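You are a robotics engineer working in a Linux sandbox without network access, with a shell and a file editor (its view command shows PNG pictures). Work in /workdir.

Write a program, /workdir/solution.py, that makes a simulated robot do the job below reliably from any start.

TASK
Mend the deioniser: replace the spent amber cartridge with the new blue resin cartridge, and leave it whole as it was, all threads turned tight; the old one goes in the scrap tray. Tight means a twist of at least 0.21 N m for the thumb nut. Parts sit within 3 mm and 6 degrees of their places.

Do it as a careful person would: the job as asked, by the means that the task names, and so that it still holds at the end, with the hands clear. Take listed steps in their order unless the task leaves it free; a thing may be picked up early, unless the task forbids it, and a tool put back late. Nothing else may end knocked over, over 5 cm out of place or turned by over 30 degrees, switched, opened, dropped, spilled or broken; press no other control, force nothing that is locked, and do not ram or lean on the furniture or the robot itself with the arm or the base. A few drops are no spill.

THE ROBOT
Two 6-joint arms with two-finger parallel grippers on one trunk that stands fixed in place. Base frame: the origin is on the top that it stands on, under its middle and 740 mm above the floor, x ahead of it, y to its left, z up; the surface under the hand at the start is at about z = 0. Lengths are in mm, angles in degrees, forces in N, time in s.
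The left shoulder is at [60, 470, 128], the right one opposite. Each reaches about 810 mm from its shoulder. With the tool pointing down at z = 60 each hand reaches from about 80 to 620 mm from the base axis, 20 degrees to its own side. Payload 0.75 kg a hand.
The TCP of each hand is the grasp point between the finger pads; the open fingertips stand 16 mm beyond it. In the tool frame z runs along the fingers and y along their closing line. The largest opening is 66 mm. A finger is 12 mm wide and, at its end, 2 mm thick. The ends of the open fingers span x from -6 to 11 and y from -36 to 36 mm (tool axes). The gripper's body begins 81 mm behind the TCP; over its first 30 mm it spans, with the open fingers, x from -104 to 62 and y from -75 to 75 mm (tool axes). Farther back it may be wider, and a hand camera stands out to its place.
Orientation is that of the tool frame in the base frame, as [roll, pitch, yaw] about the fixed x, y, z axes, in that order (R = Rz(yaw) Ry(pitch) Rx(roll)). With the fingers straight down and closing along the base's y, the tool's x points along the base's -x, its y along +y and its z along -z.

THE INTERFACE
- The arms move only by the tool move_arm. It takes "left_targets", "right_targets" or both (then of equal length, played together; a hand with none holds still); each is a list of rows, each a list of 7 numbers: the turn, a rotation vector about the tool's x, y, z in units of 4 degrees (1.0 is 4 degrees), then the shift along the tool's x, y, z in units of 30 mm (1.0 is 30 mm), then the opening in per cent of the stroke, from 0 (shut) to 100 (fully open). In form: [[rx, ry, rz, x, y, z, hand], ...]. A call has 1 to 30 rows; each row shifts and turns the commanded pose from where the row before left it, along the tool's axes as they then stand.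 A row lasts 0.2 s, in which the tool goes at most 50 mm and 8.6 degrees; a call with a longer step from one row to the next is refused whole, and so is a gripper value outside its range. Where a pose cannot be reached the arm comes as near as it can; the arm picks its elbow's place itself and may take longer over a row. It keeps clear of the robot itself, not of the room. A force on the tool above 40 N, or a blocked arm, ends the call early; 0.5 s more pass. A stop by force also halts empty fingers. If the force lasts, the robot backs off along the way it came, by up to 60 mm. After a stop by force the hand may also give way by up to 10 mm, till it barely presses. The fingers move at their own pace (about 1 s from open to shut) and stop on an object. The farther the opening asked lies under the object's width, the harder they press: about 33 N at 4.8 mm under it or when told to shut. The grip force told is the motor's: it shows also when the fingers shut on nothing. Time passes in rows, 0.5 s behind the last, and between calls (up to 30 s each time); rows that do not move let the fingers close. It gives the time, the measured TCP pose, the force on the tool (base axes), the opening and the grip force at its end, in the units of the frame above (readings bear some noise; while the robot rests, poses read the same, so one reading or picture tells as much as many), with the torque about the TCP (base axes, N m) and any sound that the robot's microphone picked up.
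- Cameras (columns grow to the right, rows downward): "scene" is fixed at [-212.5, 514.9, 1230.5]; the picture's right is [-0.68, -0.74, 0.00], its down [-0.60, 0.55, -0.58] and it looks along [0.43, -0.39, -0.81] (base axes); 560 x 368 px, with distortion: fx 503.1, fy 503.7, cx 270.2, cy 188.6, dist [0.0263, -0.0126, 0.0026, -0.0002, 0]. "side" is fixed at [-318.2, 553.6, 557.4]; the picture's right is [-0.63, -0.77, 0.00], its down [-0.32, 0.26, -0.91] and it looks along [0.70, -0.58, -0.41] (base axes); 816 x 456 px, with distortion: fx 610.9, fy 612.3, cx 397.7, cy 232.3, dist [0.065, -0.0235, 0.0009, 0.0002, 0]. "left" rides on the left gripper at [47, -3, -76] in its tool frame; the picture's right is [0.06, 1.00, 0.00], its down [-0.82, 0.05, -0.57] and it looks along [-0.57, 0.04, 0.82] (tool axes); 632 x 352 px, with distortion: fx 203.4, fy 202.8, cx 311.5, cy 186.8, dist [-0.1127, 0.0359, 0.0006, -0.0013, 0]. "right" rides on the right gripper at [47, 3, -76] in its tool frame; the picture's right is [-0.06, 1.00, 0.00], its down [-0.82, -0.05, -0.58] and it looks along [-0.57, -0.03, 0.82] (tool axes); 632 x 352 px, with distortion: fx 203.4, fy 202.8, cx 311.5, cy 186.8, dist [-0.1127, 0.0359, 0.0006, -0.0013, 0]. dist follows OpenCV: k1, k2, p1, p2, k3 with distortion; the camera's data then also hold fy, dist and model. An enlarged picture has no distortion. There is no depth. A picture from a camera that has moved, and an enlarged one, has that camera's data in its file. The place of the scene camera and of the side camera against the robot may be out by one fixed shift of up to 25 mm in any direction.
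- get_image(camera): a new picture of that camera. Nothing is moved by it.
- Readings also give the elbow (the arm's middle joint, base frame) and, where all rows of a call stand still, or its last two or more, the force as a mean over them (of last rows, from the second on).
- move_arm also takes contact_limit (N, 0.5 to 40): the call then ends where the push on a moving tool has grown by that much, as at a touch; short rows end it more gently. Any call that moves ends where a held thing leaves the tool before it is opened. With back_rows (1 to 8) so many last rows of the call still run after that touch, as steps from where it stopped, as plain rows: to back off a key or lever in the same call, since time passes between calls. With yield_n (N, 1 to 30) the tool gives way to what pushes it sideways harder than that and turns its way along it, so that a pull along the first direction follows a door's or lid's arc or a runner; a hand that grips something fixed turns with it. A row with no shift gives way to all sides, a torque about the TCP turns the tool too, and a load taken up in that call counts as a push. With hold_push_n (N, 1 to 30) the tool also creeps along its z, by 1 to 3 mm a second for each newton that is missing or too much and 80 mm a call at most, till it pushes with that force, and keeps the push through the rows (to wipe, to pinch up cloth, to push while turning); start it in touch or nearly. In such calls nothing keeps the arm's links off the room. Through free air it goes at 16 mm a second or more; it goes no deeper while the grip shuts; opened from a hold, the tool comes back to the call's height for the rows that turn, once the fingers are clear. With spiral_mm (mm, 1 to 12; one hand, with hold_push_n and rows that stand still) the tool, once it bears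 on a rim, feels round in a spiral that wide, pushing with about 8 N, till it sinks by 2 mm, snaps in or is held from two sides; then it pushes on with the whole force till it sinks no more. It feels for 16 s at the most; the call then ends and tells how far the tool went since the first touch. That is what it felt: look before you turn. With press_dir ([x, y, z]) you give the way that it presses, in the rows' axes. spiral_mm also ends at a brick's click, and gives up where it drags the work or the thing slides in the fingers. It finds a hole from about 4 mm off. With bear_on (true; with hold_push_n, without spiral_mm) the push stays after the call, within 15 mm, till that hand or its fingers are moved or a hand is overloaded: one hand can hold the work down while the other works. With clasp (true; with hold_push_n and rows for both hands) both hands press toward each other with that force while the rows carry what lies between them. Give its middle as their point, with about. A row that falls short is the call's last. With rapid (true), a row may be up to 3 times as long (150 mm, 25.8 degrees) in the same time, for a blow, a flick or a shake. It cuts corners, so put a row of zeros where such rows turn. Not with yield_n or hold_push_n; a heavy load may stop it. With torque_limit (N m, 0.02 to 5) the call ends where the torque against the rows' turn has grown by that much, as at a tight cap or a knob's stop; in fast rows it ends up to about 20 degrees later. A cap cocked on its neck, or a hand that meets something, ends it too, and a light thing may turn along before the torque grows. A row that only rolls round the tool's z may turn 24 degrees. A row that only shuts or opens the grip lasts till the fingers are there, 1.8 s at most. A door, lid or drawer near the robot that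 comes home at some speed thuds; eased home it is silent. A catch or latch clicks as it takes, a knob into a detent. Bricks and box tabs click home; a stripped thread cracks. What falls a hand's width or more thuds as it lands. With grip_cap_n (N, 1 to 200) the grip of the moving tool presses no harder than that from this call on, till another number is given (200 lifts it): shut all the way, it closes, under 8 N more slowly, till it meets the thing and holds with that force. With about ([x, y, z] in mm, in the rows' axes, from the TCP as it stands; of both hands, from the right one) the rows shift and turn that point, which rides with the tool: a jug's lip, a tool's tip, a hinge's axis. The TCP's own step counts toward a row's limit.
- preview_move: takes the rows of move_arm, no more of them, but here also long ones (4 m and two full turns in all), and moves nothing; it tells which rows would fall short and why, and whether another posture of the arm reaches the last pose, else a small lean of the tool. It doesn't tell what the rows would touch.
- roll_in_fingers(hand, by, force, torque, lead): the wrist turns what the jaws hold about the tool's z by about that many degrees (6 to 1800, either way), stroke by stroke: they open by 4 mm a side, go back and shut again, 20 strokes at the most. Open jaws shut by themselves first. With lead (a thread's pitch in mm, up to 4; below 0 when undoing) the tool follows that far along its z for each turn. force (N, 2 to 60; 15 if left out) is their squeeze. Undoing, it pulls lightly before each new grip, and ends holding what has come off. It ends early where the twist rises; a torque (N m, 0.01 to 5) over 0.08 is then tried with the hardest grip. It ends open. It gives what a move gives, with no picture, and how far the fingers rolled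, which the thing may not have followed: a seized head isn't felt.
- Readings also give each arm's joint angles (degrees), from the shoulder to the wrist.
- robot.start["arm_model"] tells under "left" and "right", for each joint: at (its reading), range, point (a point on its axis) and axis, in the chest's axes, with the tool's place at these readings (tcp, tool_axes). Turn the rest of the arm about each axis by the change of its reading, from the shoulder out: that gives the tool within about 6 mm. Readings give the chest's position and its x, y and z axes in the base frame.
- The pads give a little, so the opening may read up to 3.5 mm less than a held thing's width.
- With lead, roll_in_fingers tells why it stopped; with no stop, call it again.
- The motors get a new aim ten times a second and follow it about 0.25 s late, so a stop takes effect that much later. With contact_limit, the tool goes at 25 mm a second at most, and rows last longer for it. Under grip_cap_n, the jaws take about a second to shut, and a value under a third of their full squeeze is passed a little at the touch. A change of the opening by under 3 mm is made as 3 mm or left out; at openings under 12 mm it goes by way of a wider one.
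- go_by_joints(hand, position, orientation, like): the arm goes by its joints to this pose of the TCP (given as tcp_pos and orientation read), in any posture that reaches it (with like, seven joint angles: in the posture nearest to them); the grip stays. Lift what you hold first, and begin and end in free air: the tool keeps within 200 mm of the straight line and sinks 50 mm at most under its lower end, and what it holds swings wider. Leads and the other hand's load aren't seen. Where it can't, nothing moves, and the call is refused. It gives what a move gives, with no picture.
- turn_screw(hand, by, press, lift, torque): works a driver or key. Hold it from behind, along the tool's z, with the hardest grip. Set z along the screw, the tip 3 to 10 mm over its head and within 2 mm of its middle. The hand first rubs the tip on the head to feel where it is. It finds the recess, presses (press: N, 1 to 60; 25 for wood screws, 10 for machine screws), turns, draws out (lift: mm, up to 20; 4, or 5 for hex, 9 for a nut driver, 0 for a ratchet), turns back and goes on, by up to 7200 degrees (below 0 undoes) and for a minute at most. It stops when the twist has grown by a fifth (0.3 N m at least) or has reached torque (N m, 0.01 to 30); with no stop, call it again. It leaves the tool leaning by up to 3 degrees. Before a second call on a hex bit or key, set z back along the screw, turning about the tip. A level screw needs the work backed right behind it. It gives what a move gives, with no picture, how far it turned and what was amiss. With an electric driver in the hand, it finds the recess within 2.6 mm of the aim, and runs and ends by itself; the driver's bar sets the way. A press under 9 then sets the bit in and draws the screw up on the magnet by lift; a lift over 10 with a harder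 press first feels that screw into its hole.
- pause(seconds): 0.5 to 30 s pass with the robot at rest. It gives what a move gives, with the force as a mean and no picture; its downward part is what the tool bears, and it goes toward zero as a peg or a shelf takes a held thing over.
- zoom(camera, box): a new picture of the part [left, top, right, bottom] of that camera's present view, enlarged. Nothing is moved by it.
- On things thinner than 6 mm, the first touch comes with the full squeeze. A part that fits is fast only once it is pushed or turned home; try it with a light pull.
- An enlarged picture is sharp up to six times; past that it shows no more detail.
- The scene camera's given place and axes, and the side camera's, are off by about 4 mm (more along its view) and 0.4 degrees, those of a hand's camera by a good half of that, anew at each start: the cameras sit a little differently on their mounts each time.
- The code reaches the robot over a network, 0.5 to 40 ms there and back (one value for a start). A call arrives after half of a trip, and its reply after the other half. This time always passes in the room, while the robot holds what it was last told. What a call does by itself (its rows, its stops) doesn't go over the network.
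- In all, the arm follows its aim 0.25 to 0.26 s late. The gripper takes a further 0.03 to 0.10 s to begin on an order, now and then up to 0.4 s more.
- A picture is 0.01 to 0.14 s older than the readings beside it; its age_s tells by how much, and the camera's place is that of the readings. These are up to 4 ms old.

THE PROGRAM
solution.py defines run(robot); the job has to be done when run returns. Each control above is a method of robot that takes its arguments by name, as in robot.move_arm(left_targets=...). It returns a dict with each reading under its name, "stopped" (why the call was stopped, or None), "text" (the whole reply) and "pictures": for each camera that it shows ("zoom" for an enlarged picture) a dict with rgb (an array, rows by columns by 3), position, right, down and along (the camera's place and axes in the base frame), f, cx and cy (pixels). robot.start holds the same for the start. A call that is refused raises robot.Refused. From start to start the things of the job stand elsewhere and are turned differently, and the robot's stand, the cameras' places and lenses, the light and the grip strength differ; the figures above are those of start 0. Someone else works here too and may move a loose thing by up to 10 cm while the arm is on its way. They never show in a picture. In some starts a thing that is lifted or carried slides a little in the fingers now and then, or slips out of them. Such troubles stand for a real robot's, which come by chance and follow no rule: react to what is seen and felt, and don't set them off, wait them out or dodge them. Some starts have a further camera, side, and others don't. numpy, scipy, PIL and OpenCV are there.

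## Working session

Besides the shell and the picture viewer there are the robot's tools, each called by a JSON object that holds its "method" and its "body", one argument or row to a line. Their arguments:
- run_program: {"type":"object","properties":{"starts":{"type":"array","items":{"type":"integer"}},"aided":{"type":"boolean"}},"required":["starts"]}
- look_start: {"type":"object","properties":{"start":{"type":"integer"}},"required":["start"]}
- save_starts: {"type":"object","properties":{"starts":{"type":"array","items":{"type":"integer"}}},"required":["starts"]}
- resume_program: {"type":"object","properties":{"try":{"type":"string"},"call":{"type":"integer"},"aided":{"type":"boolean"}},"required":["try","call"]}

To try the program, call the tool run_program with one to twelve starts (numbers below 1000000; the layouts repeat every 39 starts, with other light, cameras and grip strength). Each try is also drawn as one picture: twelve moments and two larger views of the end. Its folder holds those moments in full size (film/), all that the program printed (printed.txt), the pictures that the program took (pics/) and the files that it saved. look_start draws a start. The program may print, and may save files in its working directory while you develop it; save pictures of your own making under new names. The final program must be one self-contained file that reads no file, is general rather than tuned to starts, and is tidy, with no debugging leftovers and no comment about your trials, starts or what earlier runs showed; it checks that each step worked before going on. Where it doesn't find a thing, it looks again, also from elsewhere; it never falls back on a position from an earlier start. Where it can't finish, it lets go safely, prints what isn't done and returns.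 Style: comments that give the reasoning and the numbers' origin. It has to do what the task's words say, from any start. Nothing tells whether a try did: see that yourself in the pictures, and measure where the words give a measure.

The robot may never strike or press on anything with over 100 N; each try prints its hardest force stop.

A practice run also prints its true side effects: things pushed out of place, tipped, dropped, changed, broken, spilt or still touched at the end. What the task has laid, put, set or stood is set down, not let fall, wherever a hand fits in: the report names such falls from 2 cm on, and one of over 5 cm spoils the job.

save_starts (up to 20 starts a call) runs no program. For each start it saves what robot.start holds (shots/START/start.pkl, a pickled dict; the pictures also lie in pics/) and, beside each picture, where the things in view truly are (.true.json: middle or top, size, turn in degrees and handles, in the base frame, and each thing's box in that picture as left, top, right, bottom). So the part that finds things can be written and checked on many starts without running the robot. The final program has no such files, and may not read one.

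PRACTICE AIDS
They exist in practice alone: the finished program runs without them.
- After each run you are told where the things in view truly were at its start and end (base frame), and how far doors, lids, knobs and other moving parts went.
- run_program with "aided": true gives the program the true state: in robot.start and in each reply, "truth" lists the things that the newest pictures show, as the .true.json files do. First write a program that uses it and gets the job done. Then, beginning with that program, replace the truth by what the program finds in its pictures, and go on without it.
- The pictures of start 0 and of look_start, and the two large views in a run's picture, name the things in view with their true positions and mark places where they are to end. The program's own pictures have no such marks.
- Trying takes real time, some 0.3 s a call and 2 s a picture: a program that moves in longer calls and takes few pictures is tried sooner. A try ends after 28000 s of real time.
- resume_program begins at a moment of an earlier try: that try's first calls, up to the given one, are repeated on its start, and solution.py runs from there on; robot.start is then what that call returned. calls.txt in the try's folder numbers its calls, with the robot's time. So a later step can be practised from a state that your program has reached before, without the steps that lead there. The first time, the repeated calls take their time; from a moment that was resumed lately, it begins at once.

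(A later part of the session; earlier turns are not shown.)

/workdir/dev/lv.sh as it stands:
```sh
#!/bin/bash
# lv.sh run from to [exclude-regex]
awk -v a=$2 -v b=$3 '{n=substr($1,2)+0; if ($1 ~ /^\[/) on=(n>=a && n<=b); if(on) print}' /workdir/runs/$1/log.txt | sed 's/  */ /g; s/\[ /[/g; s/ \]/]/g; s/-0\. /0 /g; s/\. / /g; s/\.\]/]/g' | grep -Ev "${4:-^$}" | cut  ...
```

```bash
cd /workdir && cat src/e_job.py
```

```text
# ---------------------------------------------------------------- handling

# How each part is handled. above: the TCP's height over its underside, so that the fingertips hold its
# widest band and stay off what it stands on. along: where it lies along the tool's x; the pads' tips are
# centred at 3.7, but a nut has to be on the roll axis. way: how far it goes down its rod or spigot, or
# into its cup. aim: about half of the play that it has there.
Grip = namedtuple('Grip', 'above along width opening force way aim')
GRIPS = {'nut': Grip(21.5, 0, 30, 52, 20, 11, .6), 'sleeve': Grip(20.3, 3.5, 19.6, 38, 15, 21, .7),
         'seal': Grip(19, 3.7, 27, 36, 18, 14, .4), 'head': Grip(21, 2, 41.6, 62, 40, 37, .6),
         'amber': Grip(62, 2, 40, 56, 25, 10, .8), 'blue': Grip(62, 2, 40, 60, 25, 10, .8)}
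# What a part touches in the deioniser; the fingers cannot keep away from these.
NEIGHBOURS = {'nut': ('sleeve 1', 'sleeve 2', 'head'), 'sleeve': ('head', 'base'), 'seal': ('amber', 'blue'),
              'head': ('amber', 'blue', 'seal'), 'amber': (), 'blue': ('base',)}
# The tilts at which a fallen part can come to rest and look different.
TILTS = {'nut': (0, 90, 180), 'sleeve': (0, 90), 'seal': (0, 90), 'amber': (0, 90), 'blue': (0, 90)}
# The heights at which it can do so: on the table, on the base and on the head.
LEVELS = 0, 22, 113
# A part is tipped by a quarter turn from this lean of the hand to 90 degrees less. At both, the lowest
# corner of the gripper's body is about as high as the TCP.
TIPPING = 52


def rests(name, levels=(0,)):
    return [raised(laid(name, pitch(tilt)), level) for tilt in TILTS.get(kind(name), [0]) for level in levels]


def grip_of(name):
    return GRIPS[kind(name)]


def usual_hold(name, lean=0):
    return inv(hand_pose([0, 0, grip_of(name).above], 0, lean) @ at(-grip_of(name).along, 0))


def by_faces(hold):
    """Whether a part's axis lies along the closing line."""
    return abs(hold[1, 2]) > .7


def slant(hold):
    """The hand's lean at which a part in that hold is upright."""
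    return np.degrees(np.arctan2(-hold[0, 2], -hold[2, 2]))


def tool_poses(name, T, hold):
    """The hand's poses that have a part at T with that hold, over the turns that leave a standing part alike."""
    turns = [0] if abs(T[2, 2]) < .7 else [0, 180] if name == 'head' else range(0, 360, 15)
    return [T @ at(0, 0, 0, turn) @ inv(hold) for turn in turns]


def pinches(name, T, leans, turns):
    """Hand poses on the thickest piece of a part that lies anyhow, with the fingertips 2 mm or more off the ground."""
    _, centre, half, _ = max(shape(name), key=lambda solid: solid[2].prod())
    yaw = heading(T) if abs(T[2, 2]) > .7 else np.degrees(np.arctan2(-T[1, 2], -T[0, 2]))
    poses = []
    for lean, turn in itertools.product(leans, turns):
        P = hand_pose(apply(T, centre), yaw + turn, lean) @ at(-3.7, 0, -12 if half[0] < 19 else -4)
        poses.append(raised(P, max(0, 2 + extent(name, T)[0] - tips(P))))
    return poses


def grasps(name, T, lean):
    """The grasps that give the usual hold on an upright part, or else those from which it can be tipped towards upright."""
    if T[2, 2] > .7:
        return tool_poses(name, T, usual_hold(name, lean))
    return pinches(name, T, [TIPPING], range(0, 360, 30) if T[2, 2] < -.7 else [0])


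def other_grasps(name, T):
    """Grasps that will do to get a part out of a corner; a thin one on its rim can be taken by its faces too."""
    step = 180 if name == 'head' else 15 if abs(T[2, 2]) > .7 else 90 if height(name) < 20 else 180
    return pinches(name, T, (0, 15, -15, 30, -30, 45), range(0, 360, step))


class Handler(Bench):
    """Picking parts up and setting them down."""

    def room(self, name, T, lift, ignore=()):
        """The clearance, up to 25, of the hand at T, open 4 mm a side round a part; -inf if it cannot get there and lift."""
        if not (self.reaches(T) and self.reaches(raised(T, lift))):
            return -np.inf
        return min(self.clearance(T, grip_of(name).width + 8, (name, *ignore)), 25)

    def choose(self, name, poses, lift, roll=None, ignore=()):
        """Of the poses, the one nearest to roll; without it, the one with most room and little leaning and rolling."""
        now = self.posture(self.arm.true())[6]

        def merit(T):
            room, posture = self.room(name, T, lift, ignore), self.posture(T)
            if roll is not None and room > -np.inf:
                return -abs(posture[6] - roll)
            return room - 15 * norm(posture[3:6]) - abs(posture[6] - now) / 100
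        T = max(poses, key=merit)
        if merit(T) == -np.inf:
            raise Trouble(f'the {name} is out of reach')
        return T

    # -- keeping track

    def note(self, name, T):
        if name in self.mounted:
            self.mounted[name] = inv(self.arm.device()) @ T
        else:
            self.loose[name] = T

    def locate(self, name, views=None):
        """Look at a part from where the hand is and note its place; False if it is not about where it was."""
        T = self.pose(name)
        views = views or self.arm.look(None if name == 'tray' else middle(name, T))
        if name in self.loose:
            around = [at(x, y) @ T for x, y in itertools.product((0, -11, 11), repeat=2) if x or y]
            T = self.examine(name, views, [5, 5, .5], [.3, .3, 4], farther=around)
        else:  # it can be off its place by its play alone
            T = self.examine(name, views, [1, 1, .3], [.2, .2, .5], (4, 2, 2)) if self.sight(views) else None
        if T is not None:
            self.note(name, levelled(T))
        return T is not None

    def perched(self, name, views=None):
        """Look whether a part is on its rod or spigot or in its cup, at whatever height, and note where."""
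        views = views or self.arm.look(middle(name, self.arm.device() @ HOME[name]))
        self.mounted[name] = HOME[name]
        if not self.sight(views):
            return False
        higher = [raised(self.pose(name), dz) for dz in range(6, grip_of(name).way, 6)]
        T = self.examine(name, views, [1, 1, 3], [2, 2, 1], farther=higher)
        if T is not None:
            self.note(name, T)
        return T is not None

    def seek_base(self):
        """Find the deioniser again. The picture is wide enough for all of it if it lies across."""
        arm = self.arm
        for side in (90, -90, 45):
            self.travel(self.viewpoint(apply(arm.device(), [0, 0, 100]), 160, heading(arm.device()) + side))
            views = arm.look()
            if self.sight(views) or self.regain(views):
                return True
        return False

    def seek(self, name):
        """A part is not where it was: look on its place if it was there, then around, then all over the table."""
        self.missing = name
        self.look_for(name)
        self.missing = None

    def look_for(self, name):
        arm, before = self.arm, self.pose(name)
        centre = before[:3, 3] * [1, 1, 0]
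        if name in self.mounted:
            seen = self.seek_base()
            for side in (90, -90) * seen:
                self.travel(self.viewpoint(middle(name, self.pose(name)), 70, heading(arm.device()) + side))
                if self.perched(name):
                    return
            was = self.mounted.pop(name)
            if not (seen or self.seek_base()):  # without a big part it looks too different
                self.mounted[name] = was
                raise Trouble('the deioniser was not found again')
        self.loose[name] = before = at(*centre, heading(before))
        around = [self.viewpoint(centre, 230, arm.bearing(centre) + turn) for turn in (0, 120, -120)]
        refuted = []
        for standpoint in around + [hand_pose([x, y, 300], yaw, lean) for x, y, yaw, lean in SURVEY[0] + SURVEY[1]]:
            self.travel(standpoint)
            for T in self.sightings(name):
                if all(norm(middle(name, T) - place) > 20 for place in refuted):
                    self.loose[name] = T
                    if name == 'tray' or self.identify(name):
                        if name == 'head' and self.pose(name)[:3, 0] @ before[:3, 0] < 0:  # its ends look alike
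                            self.loose[name] = self.pose(name) @ at(0, 0, 0, 180)
                        return
                    self.loose[name] = before
                    refuted.append(middle(name, T))
        raise Trouble(f'the {name} was not found again')

    def sightings(self, name):
        """Poses at which a part seems to lie, seen from afar; patches that may be a small one are enlarged."""
        arm = self.arm
        views = arm.look()
        self.floor.add(views)
        eye, centre = views[0].pose[:3, 3], arm.device()[:2, 3]
        if name in ('tray', 'head'):
            return self.search(name, views, eye[:2], eye[2], rests(name))[:1]
        for level, (around, radius) in zip(LEVELS, [(eye[:2], eye[2]), (centre, 130), (centre, 130)]):
            for place in patches(views[0], [(shape(name), at(0, 0, level))], self.parts(name), around, radius, 2, self.floor):
                point = middle(name, raised(place, level))
                if self.borne(name, raised(place, level)):
                    found = self.search(name, arm.look(point, False), point[:2], 20 + height(name) / 2, rests(name, [level]), .6)
                    if found:
                        return found[:1]
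        return []

    def identify(self, name):
        """Look from near by whether a part is where a far look suggests, and how it lies.

        A likeness in print or on another thing is at another height, so it shifts between the two views.
        The head has to lie across the picture, or one of its ends may be hidden.
        """
        arm, T, long = self.arm, self.pose(name), name == 'head'
        place = middle(name, T)
        yaw = arm.bearing(place) + long * wrap(2 * (heading(T) + 90 - arm.bearing(place))) / 2
        try:
            self.travel(self.viewpoint(place, 160 if long else 90 + height(name) / 2, yaw))
        except Trouble:
            return False
        views, shift = arm.look(None if long else place)[-1:], 120 if long else 8 + grip_of(name).width / 2
        found = self.search(name, views, place[:2], shift + 15, rests(name, [extent(name, T)[0]]), .5 if long else .6)
        if found:
            self.loose[name] = found[0]
        return bool(found) and norm(middle(name, found[0]) - place) < shift

    # -- taking

    def approach(self, name, lean=0, roll=None):
        """Bring the open fingers down beside a part."""
        arm, grip = self.arm, grip_of(name)
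        for _ in range(5):
            before = self.pose(name)
            low, top = extent(name, before)
            top = min(top, low + SHOULDER_OF_CARTRIDGE) + 4  # the fingers come down from 4 mm over its full width
            poses, ignore = grasps(name, before, lean), NEIGHBOURS[kind(name)] * (name in self.mounted)
            lift = top - tips(poses[0]) + 6
            if name == 'head':  # the wrist must be able to put it back the same way round
                poses = [T for T in poses if self.reaches(raised(arm.device() @ HOME[name] @ inv(before) @ T, 55))] or poses
            if (lean or name in self.loose) and max(self.room(name, T, lift, ignore) for T in poses) < 6:
                poses += other_grasps(name, before)
            grasp = self.choose(name, poses, lift, roll, ignore)
            room = self.room(name, grasp, lift, ignore)
            if room < -3:  # the hand is reckoned a little too big
                raise Trouble(f'there is no room for the hand at the {name}')
            depth = top - tips(grasp)
            over = raised(grasp @ at(0, 0, -25), depth)
            over = raised(over, min(0, arm.headroom(over)))
            self.travel(over)
            arm.grip(min(grip.opening, grip.width + 8 + 2 * max(room, 0)))
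            if not self.locate(name):
                self.seek(name)
                continue
            grasp = levelled(self.pose(name)) @ inv(levelled(before)) @ grasp
            start = arm.above(grasp, depth)
            arm.glide(start)
            arm.settle(start, PADS, .8 if kind(name) in ('nut', 'seal') else 1.3, 1.5, 6)
            way = arm.true()[2, 3] - grasp[2, 3]
            short = depth / 3 if name in self.loose else 2.5  # beside a fallen part, a finger may meet something else
            if arm.plunge(way, way - 1.5, 4) > way - short:
                arm.relax()
                return
            arm.glide(over)
        raise Trouble(f'the fingers do not get round the {name}')

    def holding(self, name):
        width = height(name) if by_faces(inv(self.arm.true()) @ self.pose(name)) else grip_of(name).width
        return abs(self.arm.width - width + 1) < 3  # the pads give about 1 mm

    def close_on(self, name, force):
        self.arm.grip(0, force)
        self.arm.relax()
        if not self.holding(name):
            raise Trouble(f'the {name} is not between the fingers')

    def take(self, name, hold):
        """Note a part as held, where the shut fingers must have it."""
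        self.held, self.hold = name, at(0, -middle(name, hold)[1]) @ hold
        self.mounted.pop(name, None)
        self.loose.pop(name, None)

    def lift(self, name, lean):
        arm, grip = self.arm, grip_of(name)
        self.approach(name, lean)
        # A seal that no spigot keeps round is squashed by 0.35 mm per N.
        self.close_on(name, 2 if name == 'seal' and self.pose(name)[2, 3] < 40 else grip.force)
        way = grip.way + 10 if name in self.mounted else 20
        self.take(name, inv(arm.true()) @ self.pose(name))
        # One picture cannot tell a shift across from a shift down. Now the height is known, so it shows the first.
        T = self.examine(name, arm.look(middle(name, self.pose(name)), name == 'head'), [1.5, .4, .3], [.5, .5, 1], (5, 3, 2, 2))
        if T is not None:
            self.hold = inv(arm.true()) @ T
        arm.glide(raised(arm.true(), way), 4, free=False)
        self.check_hold()

    def pick(self, name, lean=0):
        """Get the usual hold on a part. One that lies askew or in a corner goes by way of free table."""
        for _ in range(6):
            if self.held != name:
                self.lift(name, lean)
            if abs(slant(self.hold) - lean) < (6 if name == 'seal' else 10) and not by_faces(self.hold):
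                return
            self.park(lean)
        raise Trouble(f'the {name} does not come upright')

    def check_hold(self, views=None):
        """See how far the part has slid and swung between the fingers; False if the pictures do not tell."""
        name, T = self.held, self.pose(self.held)
        if not self.holding(name):
            raise Trouble(f'the {name} slipped out')
        views = views or self.arm.look(middle(name, T), name == 'head')
        slid = [raised(T, -dz) for dz in (4, 8, 12, 17, 22, 28, -5) if dz < height(name)]
        T = self.examine(name, views, [.15, .3, 3], [.7, 1.5, 1], farther=slid)
        if T is None:
            T = self.examine(name, views, [2, .4, 3], [.7, 8, 1], farther=slid)
        if T is not None:
            self.hold = inv(self.arm.true()) @ T
        return T is not None

    # -- setting down

    def let_go(self, name):
        arm = self.arm
        arm.relax()
        arm.grip(grip_of(name).opening)
        self.held = None
        arm.glide(raised(arm.true(), min(min(height(name), 40) + 20, arm.headroom(arm.true()))), 8)

    def spot(self, name, hold, lean=0, keep=()):
        """A pose on free table, as upright as the hold allows, at which a part can be left and taken again.

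        It is near the part's home and the middle of the arm's reach, and clear of the parts keep.
        """
        arm, others = self.arm, self.parts(self.held) + list(keep)
        leans = [0] if by_faces(hold) else wrap(slant(hold) + np.array([0, 90, -90, 180]))
        down = next(a for a in leans if TIPPING - 100 < a < TIPPING + 8)
        rest = laid(name, hand_pose([0, 0, 0], 0, down) @ hold)
        cells = self.floor.grid[::3, ::3].reshape(-1, 3)
        cells = cells[(abs(arm.radius(cells) - 345) < 140) & (self.floor.room(cells) > 16)]
        ends = [(x, 0, 8) for x in np.linspace(-95, 95, 7)] if name == 'head' else [(0, 0, 8)]
        # A short way counts for most; then comes room from the table's clutter, into which a part could roll.
        merit = (np.minimum(self.floor.room(cells), 120) / 8 - abs(arm.radius(cells) - 320) / 15
                 - norm(cells - (arm.device() @ HOME[name])[:3, 3] * [1, 1, 0], axis=1) / 8)
        rated = []
        for yaw in range(0, 180, 15 if name == 'head' else 180):
            points = cells[:, None] + apply(at(0, 0, 0, yaw), ends)
            room = np.minimum(self.floor.room(points), distance(points, others) - 15).min(1)
            rated += [(min(r, 45) + m, at(*p, yaw)) for r, m, p in zip(room, merit, cells) if r > (30 if height(name) > 40 else 16)]
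        best, most = None, 6
        for _, place in sorted(rated, key=lambda item: -item[0])[::len(rated) // 120 + 1]:
            for turn in range(0, 360, 180 if name == 'head' else 45):
                T = place @ at(0, 0, 0, turn) @ rest
                room = self.room(name, T @ inv(hold), 20)
                if room > most:
                    again = max(self.room(name, P, 40) for P in grasps(name, T, lean)[::1 if name == 'head' else 3])
                    # Tipping is a gain even if the part has to be moved once more before the next one.
                    room = min(room, max(again, 6 + room / 10) if down < TIPPING - 85 else again)
                if room > 18:
                    return T
                if room > most:
                    best, most = T, room
        if best is None:
            raise Trouble(f'there is no free place for the {name}')
        return best

    def set_down(self, T, lift=20):
        """Set the held part down at T."""
        arm, name = self.arm, self.held
        goal = self.choose(name, tool_poses(name, T, self.hold), lift)
        self.travel(raised(goal, lift))
        sure = self.check_hold()
        goal = raised(goal, extent(name, T)[0] - extent(name, goal @ self.hold)[0])
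        if sure:
            arm.glide(arm.above(goal, 8))
        arm.plunge(arm.true()[2, 3] - goal[2, 3] + 6, 7, 4)
        self.loose[name] = at(*middle(name, self.pose(name))[:2], extent(name, T)[0]) @ laid(name, self.pose(name))
        self.let_go(name)

    def park(self, lean=0):
        """Set the held part on free table; the small ones leave room for the head."""
        keep = []
        if 'head' in self.mounted and 'amber' in self.mounted:
            keep.append((shape('head'), self.spot('head', usual_hold('head'))))
        self.set_down(self.spot(self.held, self.hold, lean, keep))
```

```bash
cd /workdir && cat src/f_job.py
```

```text
# ---------------------------------------------------------------- the job

# Where to aim, try after try, if a part seems to land on a rim: in tool axes, as multiples of the part's
# aim. The second is meant to miss; it shows how high the rim is, better than the arm's calibration does.
MISSES = [(0, 0), (0, 6), (0, 0), (2, 0), (-2, 0), (0, 2), (0, -2), (2, 2), (-2, -2), (2, -2), (-2, 2)]
LEAD = 1.25  # the pitch of the M8 rods
NUT_FREE = HOME['nut 1'][2, 3] + 6 * LEAD  # a nut has six turns of thread; here it only rests on its rod
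SWEEP = 135  # a stroke rolls the wrist from this reading to its opposite
TIGHT = .29  # the 0.21 N m asked for, and three times the noise of a reading
STIFFNESS = .011  # the most that a seated nut's twist grows per degree


class Job(Handler):

    def __init__(self, robot):
        super().__init__(robot)
        self.idle = []  # torque readings while a nut runs freely: the wrist's own friction

    # -- fitting

    def home(self, name):
        return self.pose('blue') @ at(0, 0, SHOULDER_OF_CARTRIDGE) if name == 'seal' else self.arm.device() @ HOME[name]

    def astray(self, name, T):
        """How far a pose is beside a part's place, seen from above."""
        return norm(gap(T, self.home(name))[:2])

    def fit_over(self, name, roll=None):
        """Bring the held part over its place and a few mm onto or into it."""
        arm, grip = self.arm, grip_of(name)
        nut = kind(name) == 'nut'
        depth = ROD_TOP - NUT_FREE if nut else 7

        def goal(roll):
            poses = tool_poses(name, raised(self.home(name), grip.way - depth), self.hold)[:1 if name == 'head' else None]
            return self.choose(name, poses, depth + 18, roll, NEIGHBOURS[kind(name)])
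        highest = -np.inf
        for miss in MISSES:
            over = raised(goal(roll), depth + 16)
            roll = self.posture(over)[6]
            # The part hides its own place, so the look is taken from a little to the side.
            aside = [at(0, 55), at(0, -55)] if name == 'head' else [at(4 if name == 'seal' else -12, 0)]
            self.travel(next((over @ P for P in aside if self.reaches(over @ P) and self.clearance(over @ P, arm.width) > 12), over))
            views = arm.look(self.pose(name)[:3, 3])
            if not self.check_hold(views) or name == 'seal' and abs(slant(self.hold)) > 6:  # it swings if it meets the rim
                raise Trouble(f'the {name} is not held as it was')
            if name == 'seal' and not self.locate('blue', views):
                self.seek('blue')
                continue
            if name != 'seal' and not self.sight(views):
                if not self.seek_base():
                    raise Trouble('the deioniser was not found again')
                continue
            T = goal(roll) @ at(*np.multiply(miss, grip.aim))
            start = arm.above(raised(T, depth - 1.5), 6.5)  # the plunge is an arc; it has to be true just past the chamfers
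            yaw = .3 if name == 'head' else 5  # 0.3 degrees is 0.5 mm at a rod
            arm.glide(start)
            if not arm.settle(start, self.hold[:3, 3], grip.aim, yaw, 8):
                arm.settle(start, self.hold[:3, 3], 1.6 * grip.aim, 1.6 * yaw, 8)
            way = arm.true()[2, 3] - T[2, 3]
            sunk = arm.plunge(way + 2 * nut, 4, 4) > way - depth / 2 or arm.true()[2, 3] < highest - .6 * depth
            if sunk and self.astray(name, self.pose(name)) < 3.5:  # it can also slide down beside the rim
                return
            highest = max(highest, arm.true()[2, 3])
            arm.glide(raised(arm.true(), 12), 4)
        raise Trouble(f'the {name} does not go onto its place')

    def press_home(self, name):
        """Lower the held part till it bears; tells how far above its place that is."""
        arm, z = self.arm, self.home(name)[2, 3]
        if self.pose(name)[2, 3] > z + 6:
            arm.glide(raised(arm.true(), z + 4 - self.pose(name)[2, 3]), 3, free=False)
        arm.plunge(self.pose(name)[2, 3] - z + 4, 3, 5)
        return self.pose(name)[2, 3] - z

    def seated(self, name, views=None):
        """Look whether a part is in its place: within 2.5 mm and 4 degrees, a little less than is allowed."""
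        if not self.perched(name, views):
            return False
        off = gap(self.pose(name), self.home(name))
        return norm(off[:3]) < 2.5 and norm(off[3:]) < np.radians(4)

    def put_on(self, name):
        self.pick(name)
        for _ in range(3):
            self.fit_over(name)
            if self.press_home(name) < 3.5:
                break
            self.arm.glide(raised(self.arm.true(), self.home(name)[2, 3] + grip_of(name).way + 8 - self.pose(name)[2, 3]), 4, free=False)
        else:
            raise Trouble(f'the {name} sticks above its place')
        self.mounted[name] = HOME[name]
        self.let_go(name)
        if not self.seated(name):
            raise Trouble(f'the {name} is not in its place')

    def sealed(self):
        """Look whether the seal lies round the blue cartridge's spigot. It need not be right down: the head does that."""
        self.seal_rides, self.loose['seal'] = False, self.home('seal')
        views = self.arm.look(self.home('seal')[:3, 3])
        T = self.examine('seal', views, [2, 2, 4], [5, 5, 1]) if self.locate('blue', views) else None
        if T is not None and self.astray('seal', T) < 3.5:
            self.seal_rides = True
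            del self.loose['seal']
        return self.seal_rides

    def move_seal(self):
        if self.seal_rides and self.sealed():
            return
        self.pick('seal')
        self.fit_over('seal')
        if self.press_home('seal') > 3.5:
            raise Trouble('the seal is cocked on the spigot')
        self.let_go('seal')
        if not self.sealed():
            raise Trouble('the seal is not on the blue cartridge')

    # -- the old cartridge

    def in_tray(self):
        """The place on the tray's floor that is nearest to the shoulder and 10 mm clear of the walls."""
        T = self.pose('tray')
        return T @ at(*np.clip(apply(inv(T), self.arm.shoulder)[:2], [-12, -37], [12, 37]), 4)

    def scrap(self):
        arm = self.arm
        if not self.held:
            self.seek('tray')
        place = self.in_tray()[:3, 3]
        T = at(*place, arm.bearing(place))
        # A far tray is reached by leaning the hand, with 85 mm to spare for clearing its wall.
        lean = next((lean for lean in range(0, 35, 5) if arm.headroom(T @ inv(usual_hold('amber', lean))) > 85), 35)
        self.pick('amber', lean)
        for _ in range(3):
            self.travel(raised(self.choose('amber', tool_poses('amber', self.in_tray(), self.hold), 40), 40))
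            if self.locate('tray'):
                break
            self.seek('tray')
        self.set_down(self.in_tray(), 40)
        if not self.locate('amber') or (abs(apply(inv(self.pose('tray')), self.pose('amber')[:3, 3])[:2]) > [30, 55]).any():
            raise Trouble('the amber cartridge is not in the tray')

    # -- the nuts

    def turn(self, name, degrees, **options):
        """Turn the gripped nut clockwise and follow its thread; tells why that was stopped, if it was."""
        arm, before = self.arm, self.arm.q[5]
        stopped = arm.roll(degrees, LEAD * degrees / 360, **options)
        self.mounted[name] = raised(self.mounted[name], LEAD * (arm.q[5] - before) / (2 * np.pi))
        return stopped

    def stroke(self, name, degrees, force, **options):
        """Grip and turn in two halves; easing off between them keeps the hand from dragging the deioniser."""
        self.close_on(name, force)
        for _ in range(2):
            stopped = self.turn(name, degrees / 2, **options)
            if stopped:
                return False
            self.idle.append(abs(self.arm.torque))
            self.arm.relax()
        return True

    def wind_back(self, name, degrees):
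        """Open, roll the wrist back to that reading, and follow the nut up or down.

        Each stroke leaves the soft wrist a little askew, so the hand is also set straight over the rod again.
        """
        arm = self.arm
        arm.grip(GRIPS['nut'].opening)
        arm.roll(np.degrees(arm.q[5]) - degrees)
        arm.settle(hand_pose(self.pose(name)[:3, 3] + [0, 0, GRIPS['nut'].above], heading(arm.true())), PADS, 2.5, 10, 3, 1.5)

    def unscrew(self, name):
        arm = self.arm
        self.approach(name, roll=-SWEEP)
        for count in range(14):  # eight strokes, unless the fingers slip
            self.stroke(name, np.degrees(arm.q[5]) - SWEEP, GRIPS['nut'].force if count else 200)
            if self.mounted[name][2, 3] > NUT_FREE + .5:
                self.mounted[name][2, 3] = NUT_FREE
                hold = inv(arm.true()) @ self.pose(name)
                if arm.plunge(-6, 3, 8) > 4.5:
                    break
                arm.relax()
            self.wind_back(name, -SWEEP)
        else:
            raise Trouble(f'the {name} does not come off')
        self.take(name, hold)
        arm.cov = arm.loosened(1.5, .7)
        arm.glide(raised(arm.true(), 12))
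        self.check_hold()

    def take_off(self, name):
        if name in self.mounted and kind(name) == 'nut':
            self.unscrew(name)
        self.pick(name)
        self.park()

    def run_down(self, name):
        """Screw a nut on as far as it was. It is not tightened yet: one nut alone would tip the head."""
        arm = self.arm
        if name in self.mounted:  # an attempt that failed may have left it askew on the thread
            self.unscrew(name)
        self.pick(name)
        self.fit_over(name, SWEEP)
        self.held, self.mounted[name] = None, raised(HOME[name], 6 * LEAD)
        for count in itertools.count():
            left = (self.mounted[name][2, 3] - HOME[name][2, 3]) / LEAD * 360 - 20  # the last 20 degrees are the tightening
            sweep = np.degrees(arm.q[5]) + SWEEP
            runs = self.stroke(name, min(left, sweep), GRIPS['nut'].force, torque_limit=.15)
            if count == 0 and self.astray(name, arm.true() @ self.hold) > 4 and arm.plunge(-6, 3, 8) > 4.5:
                self.take(name, self.hold)
                raise Trouble(f'the {name} has walked off its rod')
            if not runs or left < sweep + 10:
                break
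            self.wind_back(name, SWEEP)
        self.let_go(name)
        arm.cov = arm.loosened(1.5, .7)
        if not self.seated(name):
            raise Trouble(f'the {name} is not screwed down')

    def tighten(self, name):
        """Turn a nut in ever smaller steps till two readings running show it tight; tells how far that was."""
        arm, friction, turned = self.arm, np.median(self.idle), 0
        for _ in range(5):
            self.approach(name, roll=SWEEP)
            self.close_on(name, 200)
            start, twists = arm.true()[:2, 3], [0, TIGHT - .06]
            # Slipping fingers creep off the nut sideways; then, and at the end of the roll, the grip is taken anew.
            while min(twists[-2:]) < TIGHT - .02 and twists[-1] < TIGHT + .07 and np.degrees(arm.q[5]) > -SWEEP \
                    and norm(arm.true()[:2, 3] - start) < 2.5 and self.holding(name):
                step = np.clip((TIGHT - twists[-1]) / STIFFNESS, 4, 15)
                self.turn(name, step)
                turned += step
                twists.append(arm.torque - friction)
            self.let_go(name)
            if min(twists[-2:]) >= TIGHT - .02 or twists[-1] >= TIGHT + .07:
                return turned
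        raise Trouble(f'the {name} does not get tight')

    def tighten_both(self):
        """Tighten the nuts in turn, till one is found still tight after the other was done."""
        self.tighten('nut 2')
        for name in ('nut 1', 'nut 2') * 2:
            if self.tighten(name) < 25:
                return
        raise Trouble('the nuts do not stay tight')

    # -- all of it

    def inspect(self):
        """Look at the deioniser from both sides, and leave the hand high above it."""
        arm, wrong = self.arm, [name for name in self.mounted if kind(name) in ('blue', 'head', 'nut')]
        for side in (90, -90, 45, -135):
            self.travel(self.viewpoint(apply(arm.device(), [0, 0, 100]), 130, heading(arm.device()) + side))
            views = arm.look()
            wrong = [name for name in wrong if not self.seated(name, views)]
            if not wrong:
                return
        raise Trouble('not seen in place: ' + ', '.join(wrong))

    def steps(self):
        return ([('find the things', self.survey)]
                + [(f'take off the {name}', self.take_off, name) for name in ('nut 1', 'nut 2', 'sleeve 1', 'sleeve 2', 'head')]
                + [('move the seal to the blue cartridge', self.move_seal), ('stand the amber cartridge in the tray', self.scrap)]
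                + [('put in the blue cartridge', self.put_on, 'blue'), ('make sure of its seal', self.move_seal)]
                + [(f'put on the {name}', self.put_on, name) for name in ('head', 'sleeve 1', 'sleeve 2')]
                + [(f'screw on the {name}', self.run_down, name) for name in ('nut 1', 'nut 2')]
                + [('tighten the nuts', self.tighten_both), ('check the deioniser', self.inspect)])

    def attempt(self, text, step, *args):
        """Do a step, up to six times; each step takes up its work where it finds it."""
        for count in range(6):
            try:
                if count:
                    self.recover(count > 1)
                step(*args)
                return True
            except (Trouble, self.arm.robot.Refused, np.linalg.LinAlgError) as trouble:
                print(f'Trying to {text}: {trouble}.')
        return False

    def recover(self, afresh):
        """Get the hand free after a failure. Look for a lost part; set a held one down, if it is to be taken afresh."""
        arm, name = self.arm, self.held
        arm.relax()
        if name:
            arm.grip(0)  # the fingers take a moment to close on the gap that a part has left
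        lost = name and not self.holding(name)
        if lost:
            T, self.held = self.pose(name), None
            if norm(gap(T, arm.device() @ HOME[name])[:2]) < 25:
                self.mounted[name] = HOME[name]
            else:
                self.loose[name] = at(*T[:2, 3], 0, heading(T))
        if not self.held:
            arm.grip(max(min(66, arm.width + 18), 36))
        arm.glide(raised(arm.true(), min(45, arm.headroom(arm.true()))), 5, free=False)
        if lost and name == 'seal' and self.astray(name, T) < 25 and self.sealed():
            return
        if lost or self.missing:
            self.seek(name if lost else self.missing)
        elif name and afresh:
            self.park()

    def withdraw(self):
        """Give up: leave a held part on free table, or else on what is below it, and take the hand clear."""
        arm, self.missing = self.arm, None
        self.attempt('set down what is held', lambda: self.held and self.park())
        if self.held:
            while arm.plunge(20, 3, 5) > 19:
                pass
            self.let_go(self.held)
        arm.grip(max(arm.width, GRIPS['nut'].opening))
        arm.glide(raised(arm.true(), min(60, arm.headroom(arm.true()))))


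def run(robot):
    job = Job(robot)
    steps = job.steps()
    while steps and job.attempt(*steps[0]):
        steps.pop(0)
    if steps:
        print('Not done: ' + '; '.join(text for text, *_ in steps) + '.')
        job.attempt('let go', job.withdraw)
    else:
        print('The deioniser is mended.')
```

```bash
cd /workdir && dev/lv.sh 058_start43 417 520 | head -150; cat runs/058_start43/printed.txt | tail -20; ls runs/058_start43 runs/058_start43/film
```

```text
[417] sight [0 0 0.1 0 0 -0] sc 0.95/909 True 
[417] ex blue [-0.1 0.1 0 0 0 -0] sc 0.98/333 
[417] ex seal [-0.9 0.2 2.2 0.3 -1.3 0] sc 0.92/121 
[417] == STEP 10 put_on head
[418] travel [118 156.3 63] roll 18 r 319 err [-1 -1.6 0.5 -0.3 0.3 0.5]
[419] ## MOVED deioniser head [117 150 8] [144 109 8] 118.0 0
[421] ex head [5.3 2.9 0.2 0 0 -0.9] sc 0.75/109 
[425] settle True 3 [-1 0 0.3] [0.1 0.1 -0.1] 
[427] plunge 18.2 of 17.6 n2 Fz 1.4 z 20.3
[429] grip 0 40 w 41.7 32.8 dev [162.9 73.6 20.4]
[432] ex head [-0.2 -0.1 0.1 -0.1 -0.1 -0.3] sc 0.57/65 
[435] ex head [0 0 0.9 0.2 0.1 0.1] sc 0.82/93 
[435] hold head [2.3 -0.3 19.6] [-0.1 0.1] True
[436] travel [266 313.7 169.7] roll 46 r 258 err [1.6 2.2 0.7 0.6 -0.4 0.1]
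[438] ex head [0 0 0.2 0 0 0] sc 0.82/88 
[438] hold head [2.3 -0.2 19.4] [-0.1 0.1] True
[438] sight [0.1 0.3 -0.1 0.1 0 -0] sc 0.91/264 True 
[440] settle True 1 [-0.1 0.2 -1.1] [0.4 0.3 -0.1] terr [53.3 -0.2 -1.2]
[446] plunge 13.4 of 13.2 n6 Fz 1.6 z 146.2
[449] plunge 0.1 of 17.4 n2 Fz 9.4 z 129.7
[449] press_home 13.3
[451] travel [265.8 313.7 169.5] roll 46 r 258 err [0.6 2.4 3.7 -0.3 -0.6 0.3]
[453] ex head [0 0 -0.1 0 -0.2 -0.4] sc 0.13/14 of 5 first 0.05 total None
[453] ex head [0 -0.2 0.7 2.3 -14 0.1] sc 0.81/79 
[453] hold head [0.4 -0.5 18.4] [13.9 0.1] True
[453] sight [0.2 0.1 0 0 0 0] sc 0.88/286 True 
[457] settle True 3 [0.5 0.1 0] [-0.2 0 0.2] terr [52.6 -0.5 12.2]
[462] plunge 12.1 of 12.1 n5 Fz 1.7 z 144.7
[465] plunge 0.1 of 16.9 n2 Fz 10.5 z 127.6
[465] press_home 12.9
[467] travel [268.4 314.4 167.8] roll 46 r 260 err [0.4 2.7 3 -0.3 -0.5 0.4]
[469] ex head [0.1 0 0.3 0 0 0] sc 0.13/14 of 5 first 0.12 total None
[469] ex head [0 0.1 1.3 2.2 -14.3 0] sc 0.94/74 
[469] hold head [-1.1 -0.3 16.4] [27.3 0.1] True
[469] sight [-0.1 0.1 -0.1 0 0 -0] sc 0.87/273 True 
[473] settle True 3 [-0.3 0.3 -0.6] [0 -0.2 0.1] terr [46.8 0.1 25.1]
[478] plunge 13.5 of 12.6 n5 Fz 1.8 z 141.1
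[481] plunge -0.4 of 20.0 n2 Fz 9.1 z 128.3
[481] press_home 16.4
[482] XX g put_on <run_path>.Trouble: the head sticks above its place
[483] TRUTH deioniser [266 258 67] y-171 t0| carbon ca [324 268 64] y-170 t0| cartridge [324 267 95] y-170 t0| blue resi [266 259 64] y36 t0| cartridge [266 259 95] y-170
[485] grip 0 None w 41.7 33.2 dev [-9.5 3.7 155.7]
[487] travel [119.7 152.3 34.6] roll 19 r 323 err [-0.4 0.1 0.5 -0.2 0.4 0.4]
[489] ex head [0 0 -0.1 -0.1 -0.1 0.1] sc 0.15/13 of 5 first 0.10 total None
[489] ex head [0 -0.2 1.3 -10.6 -6 -0.2] sc 0.84/59 
[489] hold head [-2.1 -0.4 14.2] [37.3 0.1] True
[493] plunge 12.3 of 12.4 n3 Fz -0.4 z 31.5
[497] travel [119.4 157.9 63] roll 18 r 317 err [-1.1 -1.9 1.9 -0.4 0.3 0.4]
[500] ex head [6.9 3.1 0.2 0 0 -6.2] sc 0.78/116 
[503] settle True 2 [-0.5 -1.1 -0.6] [-0.1 -0.1 0] 
[505] plunge 18.0 of 18.5 n2 Fz 0.7 z 21.2
[507] grip 0 40 w 41.7 33.8 dev [159.2 71.6 21.2]
[510] ex head [-0.3 -0.1 0.1 -0.2 -0.1 -0.7] sc 0.62/71 
[513] ex head [-0.1 0 0.9 0.4 0.2 0.1] sc 0.81/92 
[513] hold head [1.5 -0.4 20.6] [-0.1 0.2] True
[514] travel [264.4 313.6 170.8] roll 47 r 257 err [2.6 3.8 1.2 0.4 -0.3 0.6]
[516] ex head [0 0 0 0 0 0] sc 0.84/93 
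[516] hold head [1.5 -0.4 20.6] [-0.1 0.2] True
[516] sight [0 0.1 0 0 0 -0] sc 0.90/263 True 
[519] settle True 2 [0.2 -0.2 -0.1] [-0.3 0 -0] terr [56.9 -0.1 -1.1]
1@20 2@117 3@215 4@241 5@265 6@291 7@352 8@381 9@415 10@417 Trying to put on the head: the head sticks above its place.
Trying to put on the head: the head sticks above its place.
Trying to put on the head: the head sticks above its place.
Trying to put on the head: the head sticks above its place.
Trying to put on the head: the head sticks above its place.
Trying to put on the head: the head sticks above its place.
FAILED put on the head
real 856 s cpu 71
runs/058_start43:
calls.txt
f0432_exhead.jpg
f0453_exhead.jpg
f0469_exhead.jpg
f0489_exhead.jpg
f0532_exhead.jpg
f0545_exhead.jpg
f0565_exhead.jpg
f0607_exhead.jpg
f0623_exhead.jpg
f0643_exhead.jpg
f0685_exhead.jpg
f0699_exhead.jpg
f0716_exhead.jpg
f0754_exhead.jpg
f0771_exhead.jpg
f0794_exhead.jpg
f0816_exhead.jpg
f0838_exhead.jpg
f0852_exhead.jpg
film
film.png
log.txt
pics
printed.txt
solution.py
step01.pkl
step02.pkl
step03.pkl
step04.pkl
step05.pkl
step06.pkl
step07.pkl
step08.pkl
step09.pkl
step10.pkl
step101.pkl
step102.pkl
step103.pkl
step104.pkl
step105.pkl
step106.pkl

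runs/058_start43/film:
00_0s.png
01_44s.png
02_92s.png
03_131s.png
04_188s.png
05_294s.png
06_411s.png
07_627s.png
08_716s.png
09_807s.png
10_983s.png
11_1075s.png
```

```bash
cd /workdir && cat dev/h.py
```

```text
import re,pickle,time,traceback,json,os
np.set_printoptions(precision=1,suppress=True,linewidth=200)
CFG=json.load(open('/workdir/dev/cfg.json'))
K6=np.array([1,1,1,57.3,57.3,57.3])
class Tap:
    def __init__(s,robot,n=0): s.robot=robot; s.n=n; s.start=robot.start; s.Refused=robot.Refused; s.last=robot.start
    def __getattr__(s,n):
        def f(**k):
            s.n+=1; r=getattr(s.robot,n)(**k); s.last=r
            ex=[l for l in r['text'].split('\n') if n=='move_arm' and re.search('sound|hear|click|thud|crack|left the|short',l,re.I)]
            watch(r)
            if r.get('stopped') or ex: log('!!',r.get('stopped'),ex)
            return r
        return f
SEEN={}
def watch(r):
    for t in r.get('truth',[]):
        if t['name'] in ('deioniser base','blue resin cartridge','spent tray','deioniser head','spent amber cartridge'):
            p=np.array(t.get('centre',t.get('top'))); o=SEEN.get(t['name']); SEEN[t['name']]=p
            if o is not None and norm(p-o)>(2.5 if 'base' in t['name'] else 12) and norm(p[:2]-ST['job'].arm.read[:2,3])>(0 if 'base' in t['name'] else 45) and (ST['job'].held or '-')[:4] not in t['name']: log('## MOVED',t['name'],o,p,t['yaw'],t.get('tilt'))
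LOG=open('log.txt','w'); ST={}
def log(*a):
    print('[%d]'%ST['tap'].n,*a,file=LOG); LOG.flush()
def wrap_m(cls,name,after):
    f=getattr(cls,name)
    def g(self,*a,**k):
        n=ST['tap'].n; r=f(self,*a,**k); after(self,r,ST['tap'].n-n,*a,**k); return r
    setattr(cls,name,g)
def draw(view,parts,others=[]):
    im=np.clip(view.image@inv(OPPONENT).T*view.grey,0,255).astype(np.uint8)[...,::-1].copy()
    P,*rest=part_edges(view,parts,others)
    if len(P):
        n,o,w=match(view,P,*rest,round(2*view.zoom))
        for p,k,x in zip(view.project(P),w,o): cv2.circle(im,tuple(np.round(p*8).astype(int).tolist()),8,(0,255,0) if k>0 and abs(x)<1.1*view.zoom else (0,0,255),-1,cv2.LINE_AA,3)
    return cv2.resize(im,(632,352))
_fp=fit_parts
def fit_parts(views,parts,others,*a):
    f=_fp(views,parts,others,*a); ST['fit']=(f,views,parts,others); ST.setdefault('fits',[]).append(ST['fit']); return f
def fitinfo(tag):
    f,views,parts,others=ST['fit']; name='f%04d_%s.jpg'%(ST['tap'].n,tag.replace(' ',''))
    if CFG.get('draw',1) or f.score<.6: cv2.imwrite(name,np.hstack([draw(v,[(a,f.motion@b) for a,b in parts],others) for v in views]))
    return '%s %s sc %.2f/%d'%(tag,f.step*K6,f.score,f.count)
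_sight=Bench.sight
def sight_(self,*a):
    ST['fits']=[]; D=self.arm.device(); r=_sight(self,*a); fs=ST['fits']
    ST['fit']=next((f for f in fs if f[0].estimate[0] is self.arm.state),fs[0])
    log('  ',fitinfo('sight'),r,'' if len(fs)==1 else 'first %.2f/%d moved %s'%(fs[0][0].score,fs[0][0].count,(gap(self.arm.device(),D)*K6)[[0,1,5]])); return r
Bench.sight=sight_
_ex=Bench.examine
def ex_(s,name,*a,**k):
    ST['fits']=[]; T0=s.pose(name); r=_ex(s,name,*a,**k); fs=ST['fits']
    ST['fit']=max(fs,key=lambda f:f[0].score*f[0].count) if r is None else min(fs,key=lambda f:norm(f[0].motion@f[2][0][1]-r))
    log('  ',fitinfo('ex '+name),'' if len(fs)==1 else 'of %d first %.2f total %s'%(len(fs),fs[0][0].score,None if r is None else gap(r,T0)[:3])); return r
Bench.examine=ex_
wrap_m(Bench,'search',lambda s,r,n,name,*a,**k: log('  search',name,[(T[:2,3],round(heading(T))) for T in r[:2]]))
TN={'nut':'thumb nut','sleeve':'pressure','seal':'cartridge seal','head':'deioniser head','amber':'amber','blue':'blue','tray':'tray'}
def truth(name,near=None):
    c=[np.array(t.get('centre',t.get('top')),float) for t in ST['tap'].last.get('truth',[]) if name in t['name']]
    return None if not c else c[0] if near is None else min(c,key=lambda p:norm(p-near))
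def terr(name):
    j=ST['job']; p=middle(name,j.pose(name)); t=truth(TN[kind(name)],p)
    return '' if t is None else 'terr %s'%(j.arm.true()[:3,:3].T@(p-t))
def settled(s,r,n,T,point,*a,**k): log('   settle',r,n,apply(T,point)-apply(s.true(),point),(gap(T,s.true())*K6)[3:],terr(ST['job'].held) if ST['job'].held else '')
wrap_m(Arm,'settle',settled)
wrap_m(Arm,'plunge',lambda s,r,n,d,*a,**k: log('   plunge %.1f of %.1f n%d Fz %.1f z %.1f'%(r,d,n,s.push,s.true()[2,3])))
def sent(s,r,n,aims,*a,**k):
    if CFG.get('q')==2 and ST['job'].held: j=ST['job']; log('      send dev',apply(inv(s.device()),j.pose(j.held)[:3,3]),'F',np.array(s.reply['left_wrist_force']),'%.1f'%s.push,'lag',np.degrees(aims[-1]-s.q-s.sag(s.q)).round(2).tolist(),'q',np.degrees(s.q).round(2).tolist())
wrap_m(Arm,'send',sent)
def dev(s): return apply(inv(s.device()),s.true()[:3,3])
wrap_m(Arm,'grip',lambda s,r,n,o,f=None: log('   grip',o,f,'w',s.width,s.reply['left_gripper_force'],'dev',dev(s)) if o==0 else None)
wrap_m(Arm,'roll',lambda s,r,n,d,*a,**k: log('   roll %d q7 %.1f M %.2f F %s dev %s'%(d,np.degrees(s.q[5]),s.torque,np.array(s.reply['left_wrist_force']),dev(s)),r or '',np.degrees(s.q[:5]).round(2).tolist() if CFG.get('q') else '') if s.opening==0 or CFG.get('q') else None)
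wrap_m(Bench,'travel',lambda s,r,n,T: log(' travel',T[:3,3],'roll %d r %d err'%(s.posture(T)[6],s.arm.radius(T[:3,3])),gap(T,s.arm.true())*K6))
wrap_m(Job,'seated',lambda s,r,n,name,*a: log('  seated',name,r,(gap(s.mounted[name],HOME[name])*K6)))
wrap_m(Job,'seek',lambda s,r,n,name: log('  SOUGHT',name,s.pose(name)[:3,3],name in s.mounted))
wrap_m(Job,'press_home',lambda s,r,n,name: log('  press_home %.1f'%r))
wrap_m(Job,'tighten',lambda s,r,n,name: log('  tighten',name,r,'friction %.3f'%np.median(s.idle)))
wrap_m(Job,'check_hold',lambda s,r,n,*a: log('  hold',s.held,s.hold[:3,3],s.hold[:2,2]*57.3,r))
_follow=Arm.follow
def follow_(s,path,free=True):
    j=ST['job']; d=CFG.get('drop')
    if d and j.held==d[0][0] and ST.get('step',0)>=d[0][1] and len(path)>d[0][2]+2 and norm(gap(path[-1],path[0])[:3])>70:
        k=d.pop(0)[2]; q=s.q; aims=[]
        for T in path[:k+2]: q=s.aim(T,q); aims.append(s.chain(q+s.sag(q))[0])
        poses=[]
        for T in aims:
            last=poses[-1] if poses else s.command; st=gap(T,last); n=int(max(norm(st[:3])/48,np.degrees(norm(st[3:]))/8.4))+1
            poses+=[nudge(last,st*(i+1)/n) for i in range(n)]
        s.play(poses,[0]*(len(poses)-3)+[min(66,s.width+12)]*3); s.grip(0); log('DROPPED at',j.pose(j.held)[:3,3]); raise Trouble('dropped on purpose')
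    return _follow(s,path,free)
Arm.follow=follow_
def tr(*names):
    r=ST['tap'].get_image(camera='scene'); log('TRUTH',*['%s %s y%d t%s|'%(t['name'][:9],np.array(t.get('centre',t.get('top'))),t['yaw'],t.get('tilt')) for t in r.get('truth',[]) if any(n in t['name'] for n in names)])
def peek(P,rad=60,cams=('scene','side')):
    robot=ST['tap']
    for cam in cams:
        if cam not in ST['cams']: continue
        v=View(robot.get_image(camera=cam)['pictures'][cam]); c=v.project(np.array(P)); k=rad*v.f[0]/norm(P-v.pose[:3,3])
        try: robot.zoom(camera=cam,box=[int(max(0,c[0]-k)),int(max(0,c[1]-k*.6)),int(min(v.size[0],c[0]+k)),int(min(v.size[1],c[1]+k*.6))])
        except robot.Refused: pass
def save(job,i):
    r=job.arm.robot; job.arm.robot=None; rep=job.arm.reply; job.arm.reply={k:v for k,v in rep.items() if k!='pictures'}
    pickle.dump((r.n,i,ST['cams'],job.__dict__|{'arm':job.arm.__dict__|{'whole':None,'w':job.arm.whole.__dict__|{'image':None,'free':None}},'floor':job.floor and job.floor.__dict__}),open('step%02d.pkl'%i,'wb')); job.arm.robot=r
def load(robot,f):
    n,i,ST['cams'],d=pickle.load(open(f,'rb')); ST['tap']=Tap(robot,n); job=Job.__new__(Job); job.__dict__={'seal_rides':False,'idle':[],'missing':None}|d; d=job.__dict__
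    a=Arm.__new__(Arm); a.__dict__=d['arm']; a.robot=ST['tap']; job.arm=a
    if 'w' in a.__dict__: a.whole=View.__new__(View); a.whole.__dict__=a.w
    if d['floor']: fl=Floor.__new__(Floor); fl.__dict__=d['floor']; job.floor=fl
    if job.floor and 'bare' not in fl.__dict__:
        g=level_grid(Floor.CENTRE,0,Floor.RADIUS,4); fl.bare=(fl.room(g)>0)&(abs(g[...,:2]-[300,190])<400).all(-1); fl.grid=g; fl.add([])
    return job,i
def dump(job):
    ST['dumps']=ST.get('dumps',0)+1; save(job,100+ST['dumps']); tr('')
def run(robot):
    t0=time.time(); c0=time.process_time()
    if CFG.get('resume'): job,first=load(robot,'/workdir/runs/'+CFG['resume'])
    else: ST['tap']=Tap(robot); ST['cams']=list(robot.start['pictures']); job,first=Job(ST['tap']),0
    ST['job']=job; first=CFG.get('first',first)
    try:
        for i,(text,f,*a) in list(enumerate(job.steps()))[first:CFG.get('last',99)]:
            log('== STEP',i,f.__name__,*a); ST['step']=i
            def g(*a):
                try: f(*a)
                except Exception: log('XX',' '.join(re.findall(r'in (\w+)\n',traceback.format_exc()))+' '+traceback.format_exc().split('\n')[-2]); dump(job); raise
            if not job.attempt(text,g,*a): print('FAILED',text); break
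            save(job,i+1); print('%d@%d'%(i+1,ST['tap'].n),end=' ')
        if 'extra' in globals(): extra(job)
    except Exception: log(traceback.format_exc()); print(traceback.format_exc()[-500:])
    print('real %.0f s cpu %.0f'%(time.time()-t0,time.process_time()-c0))
```

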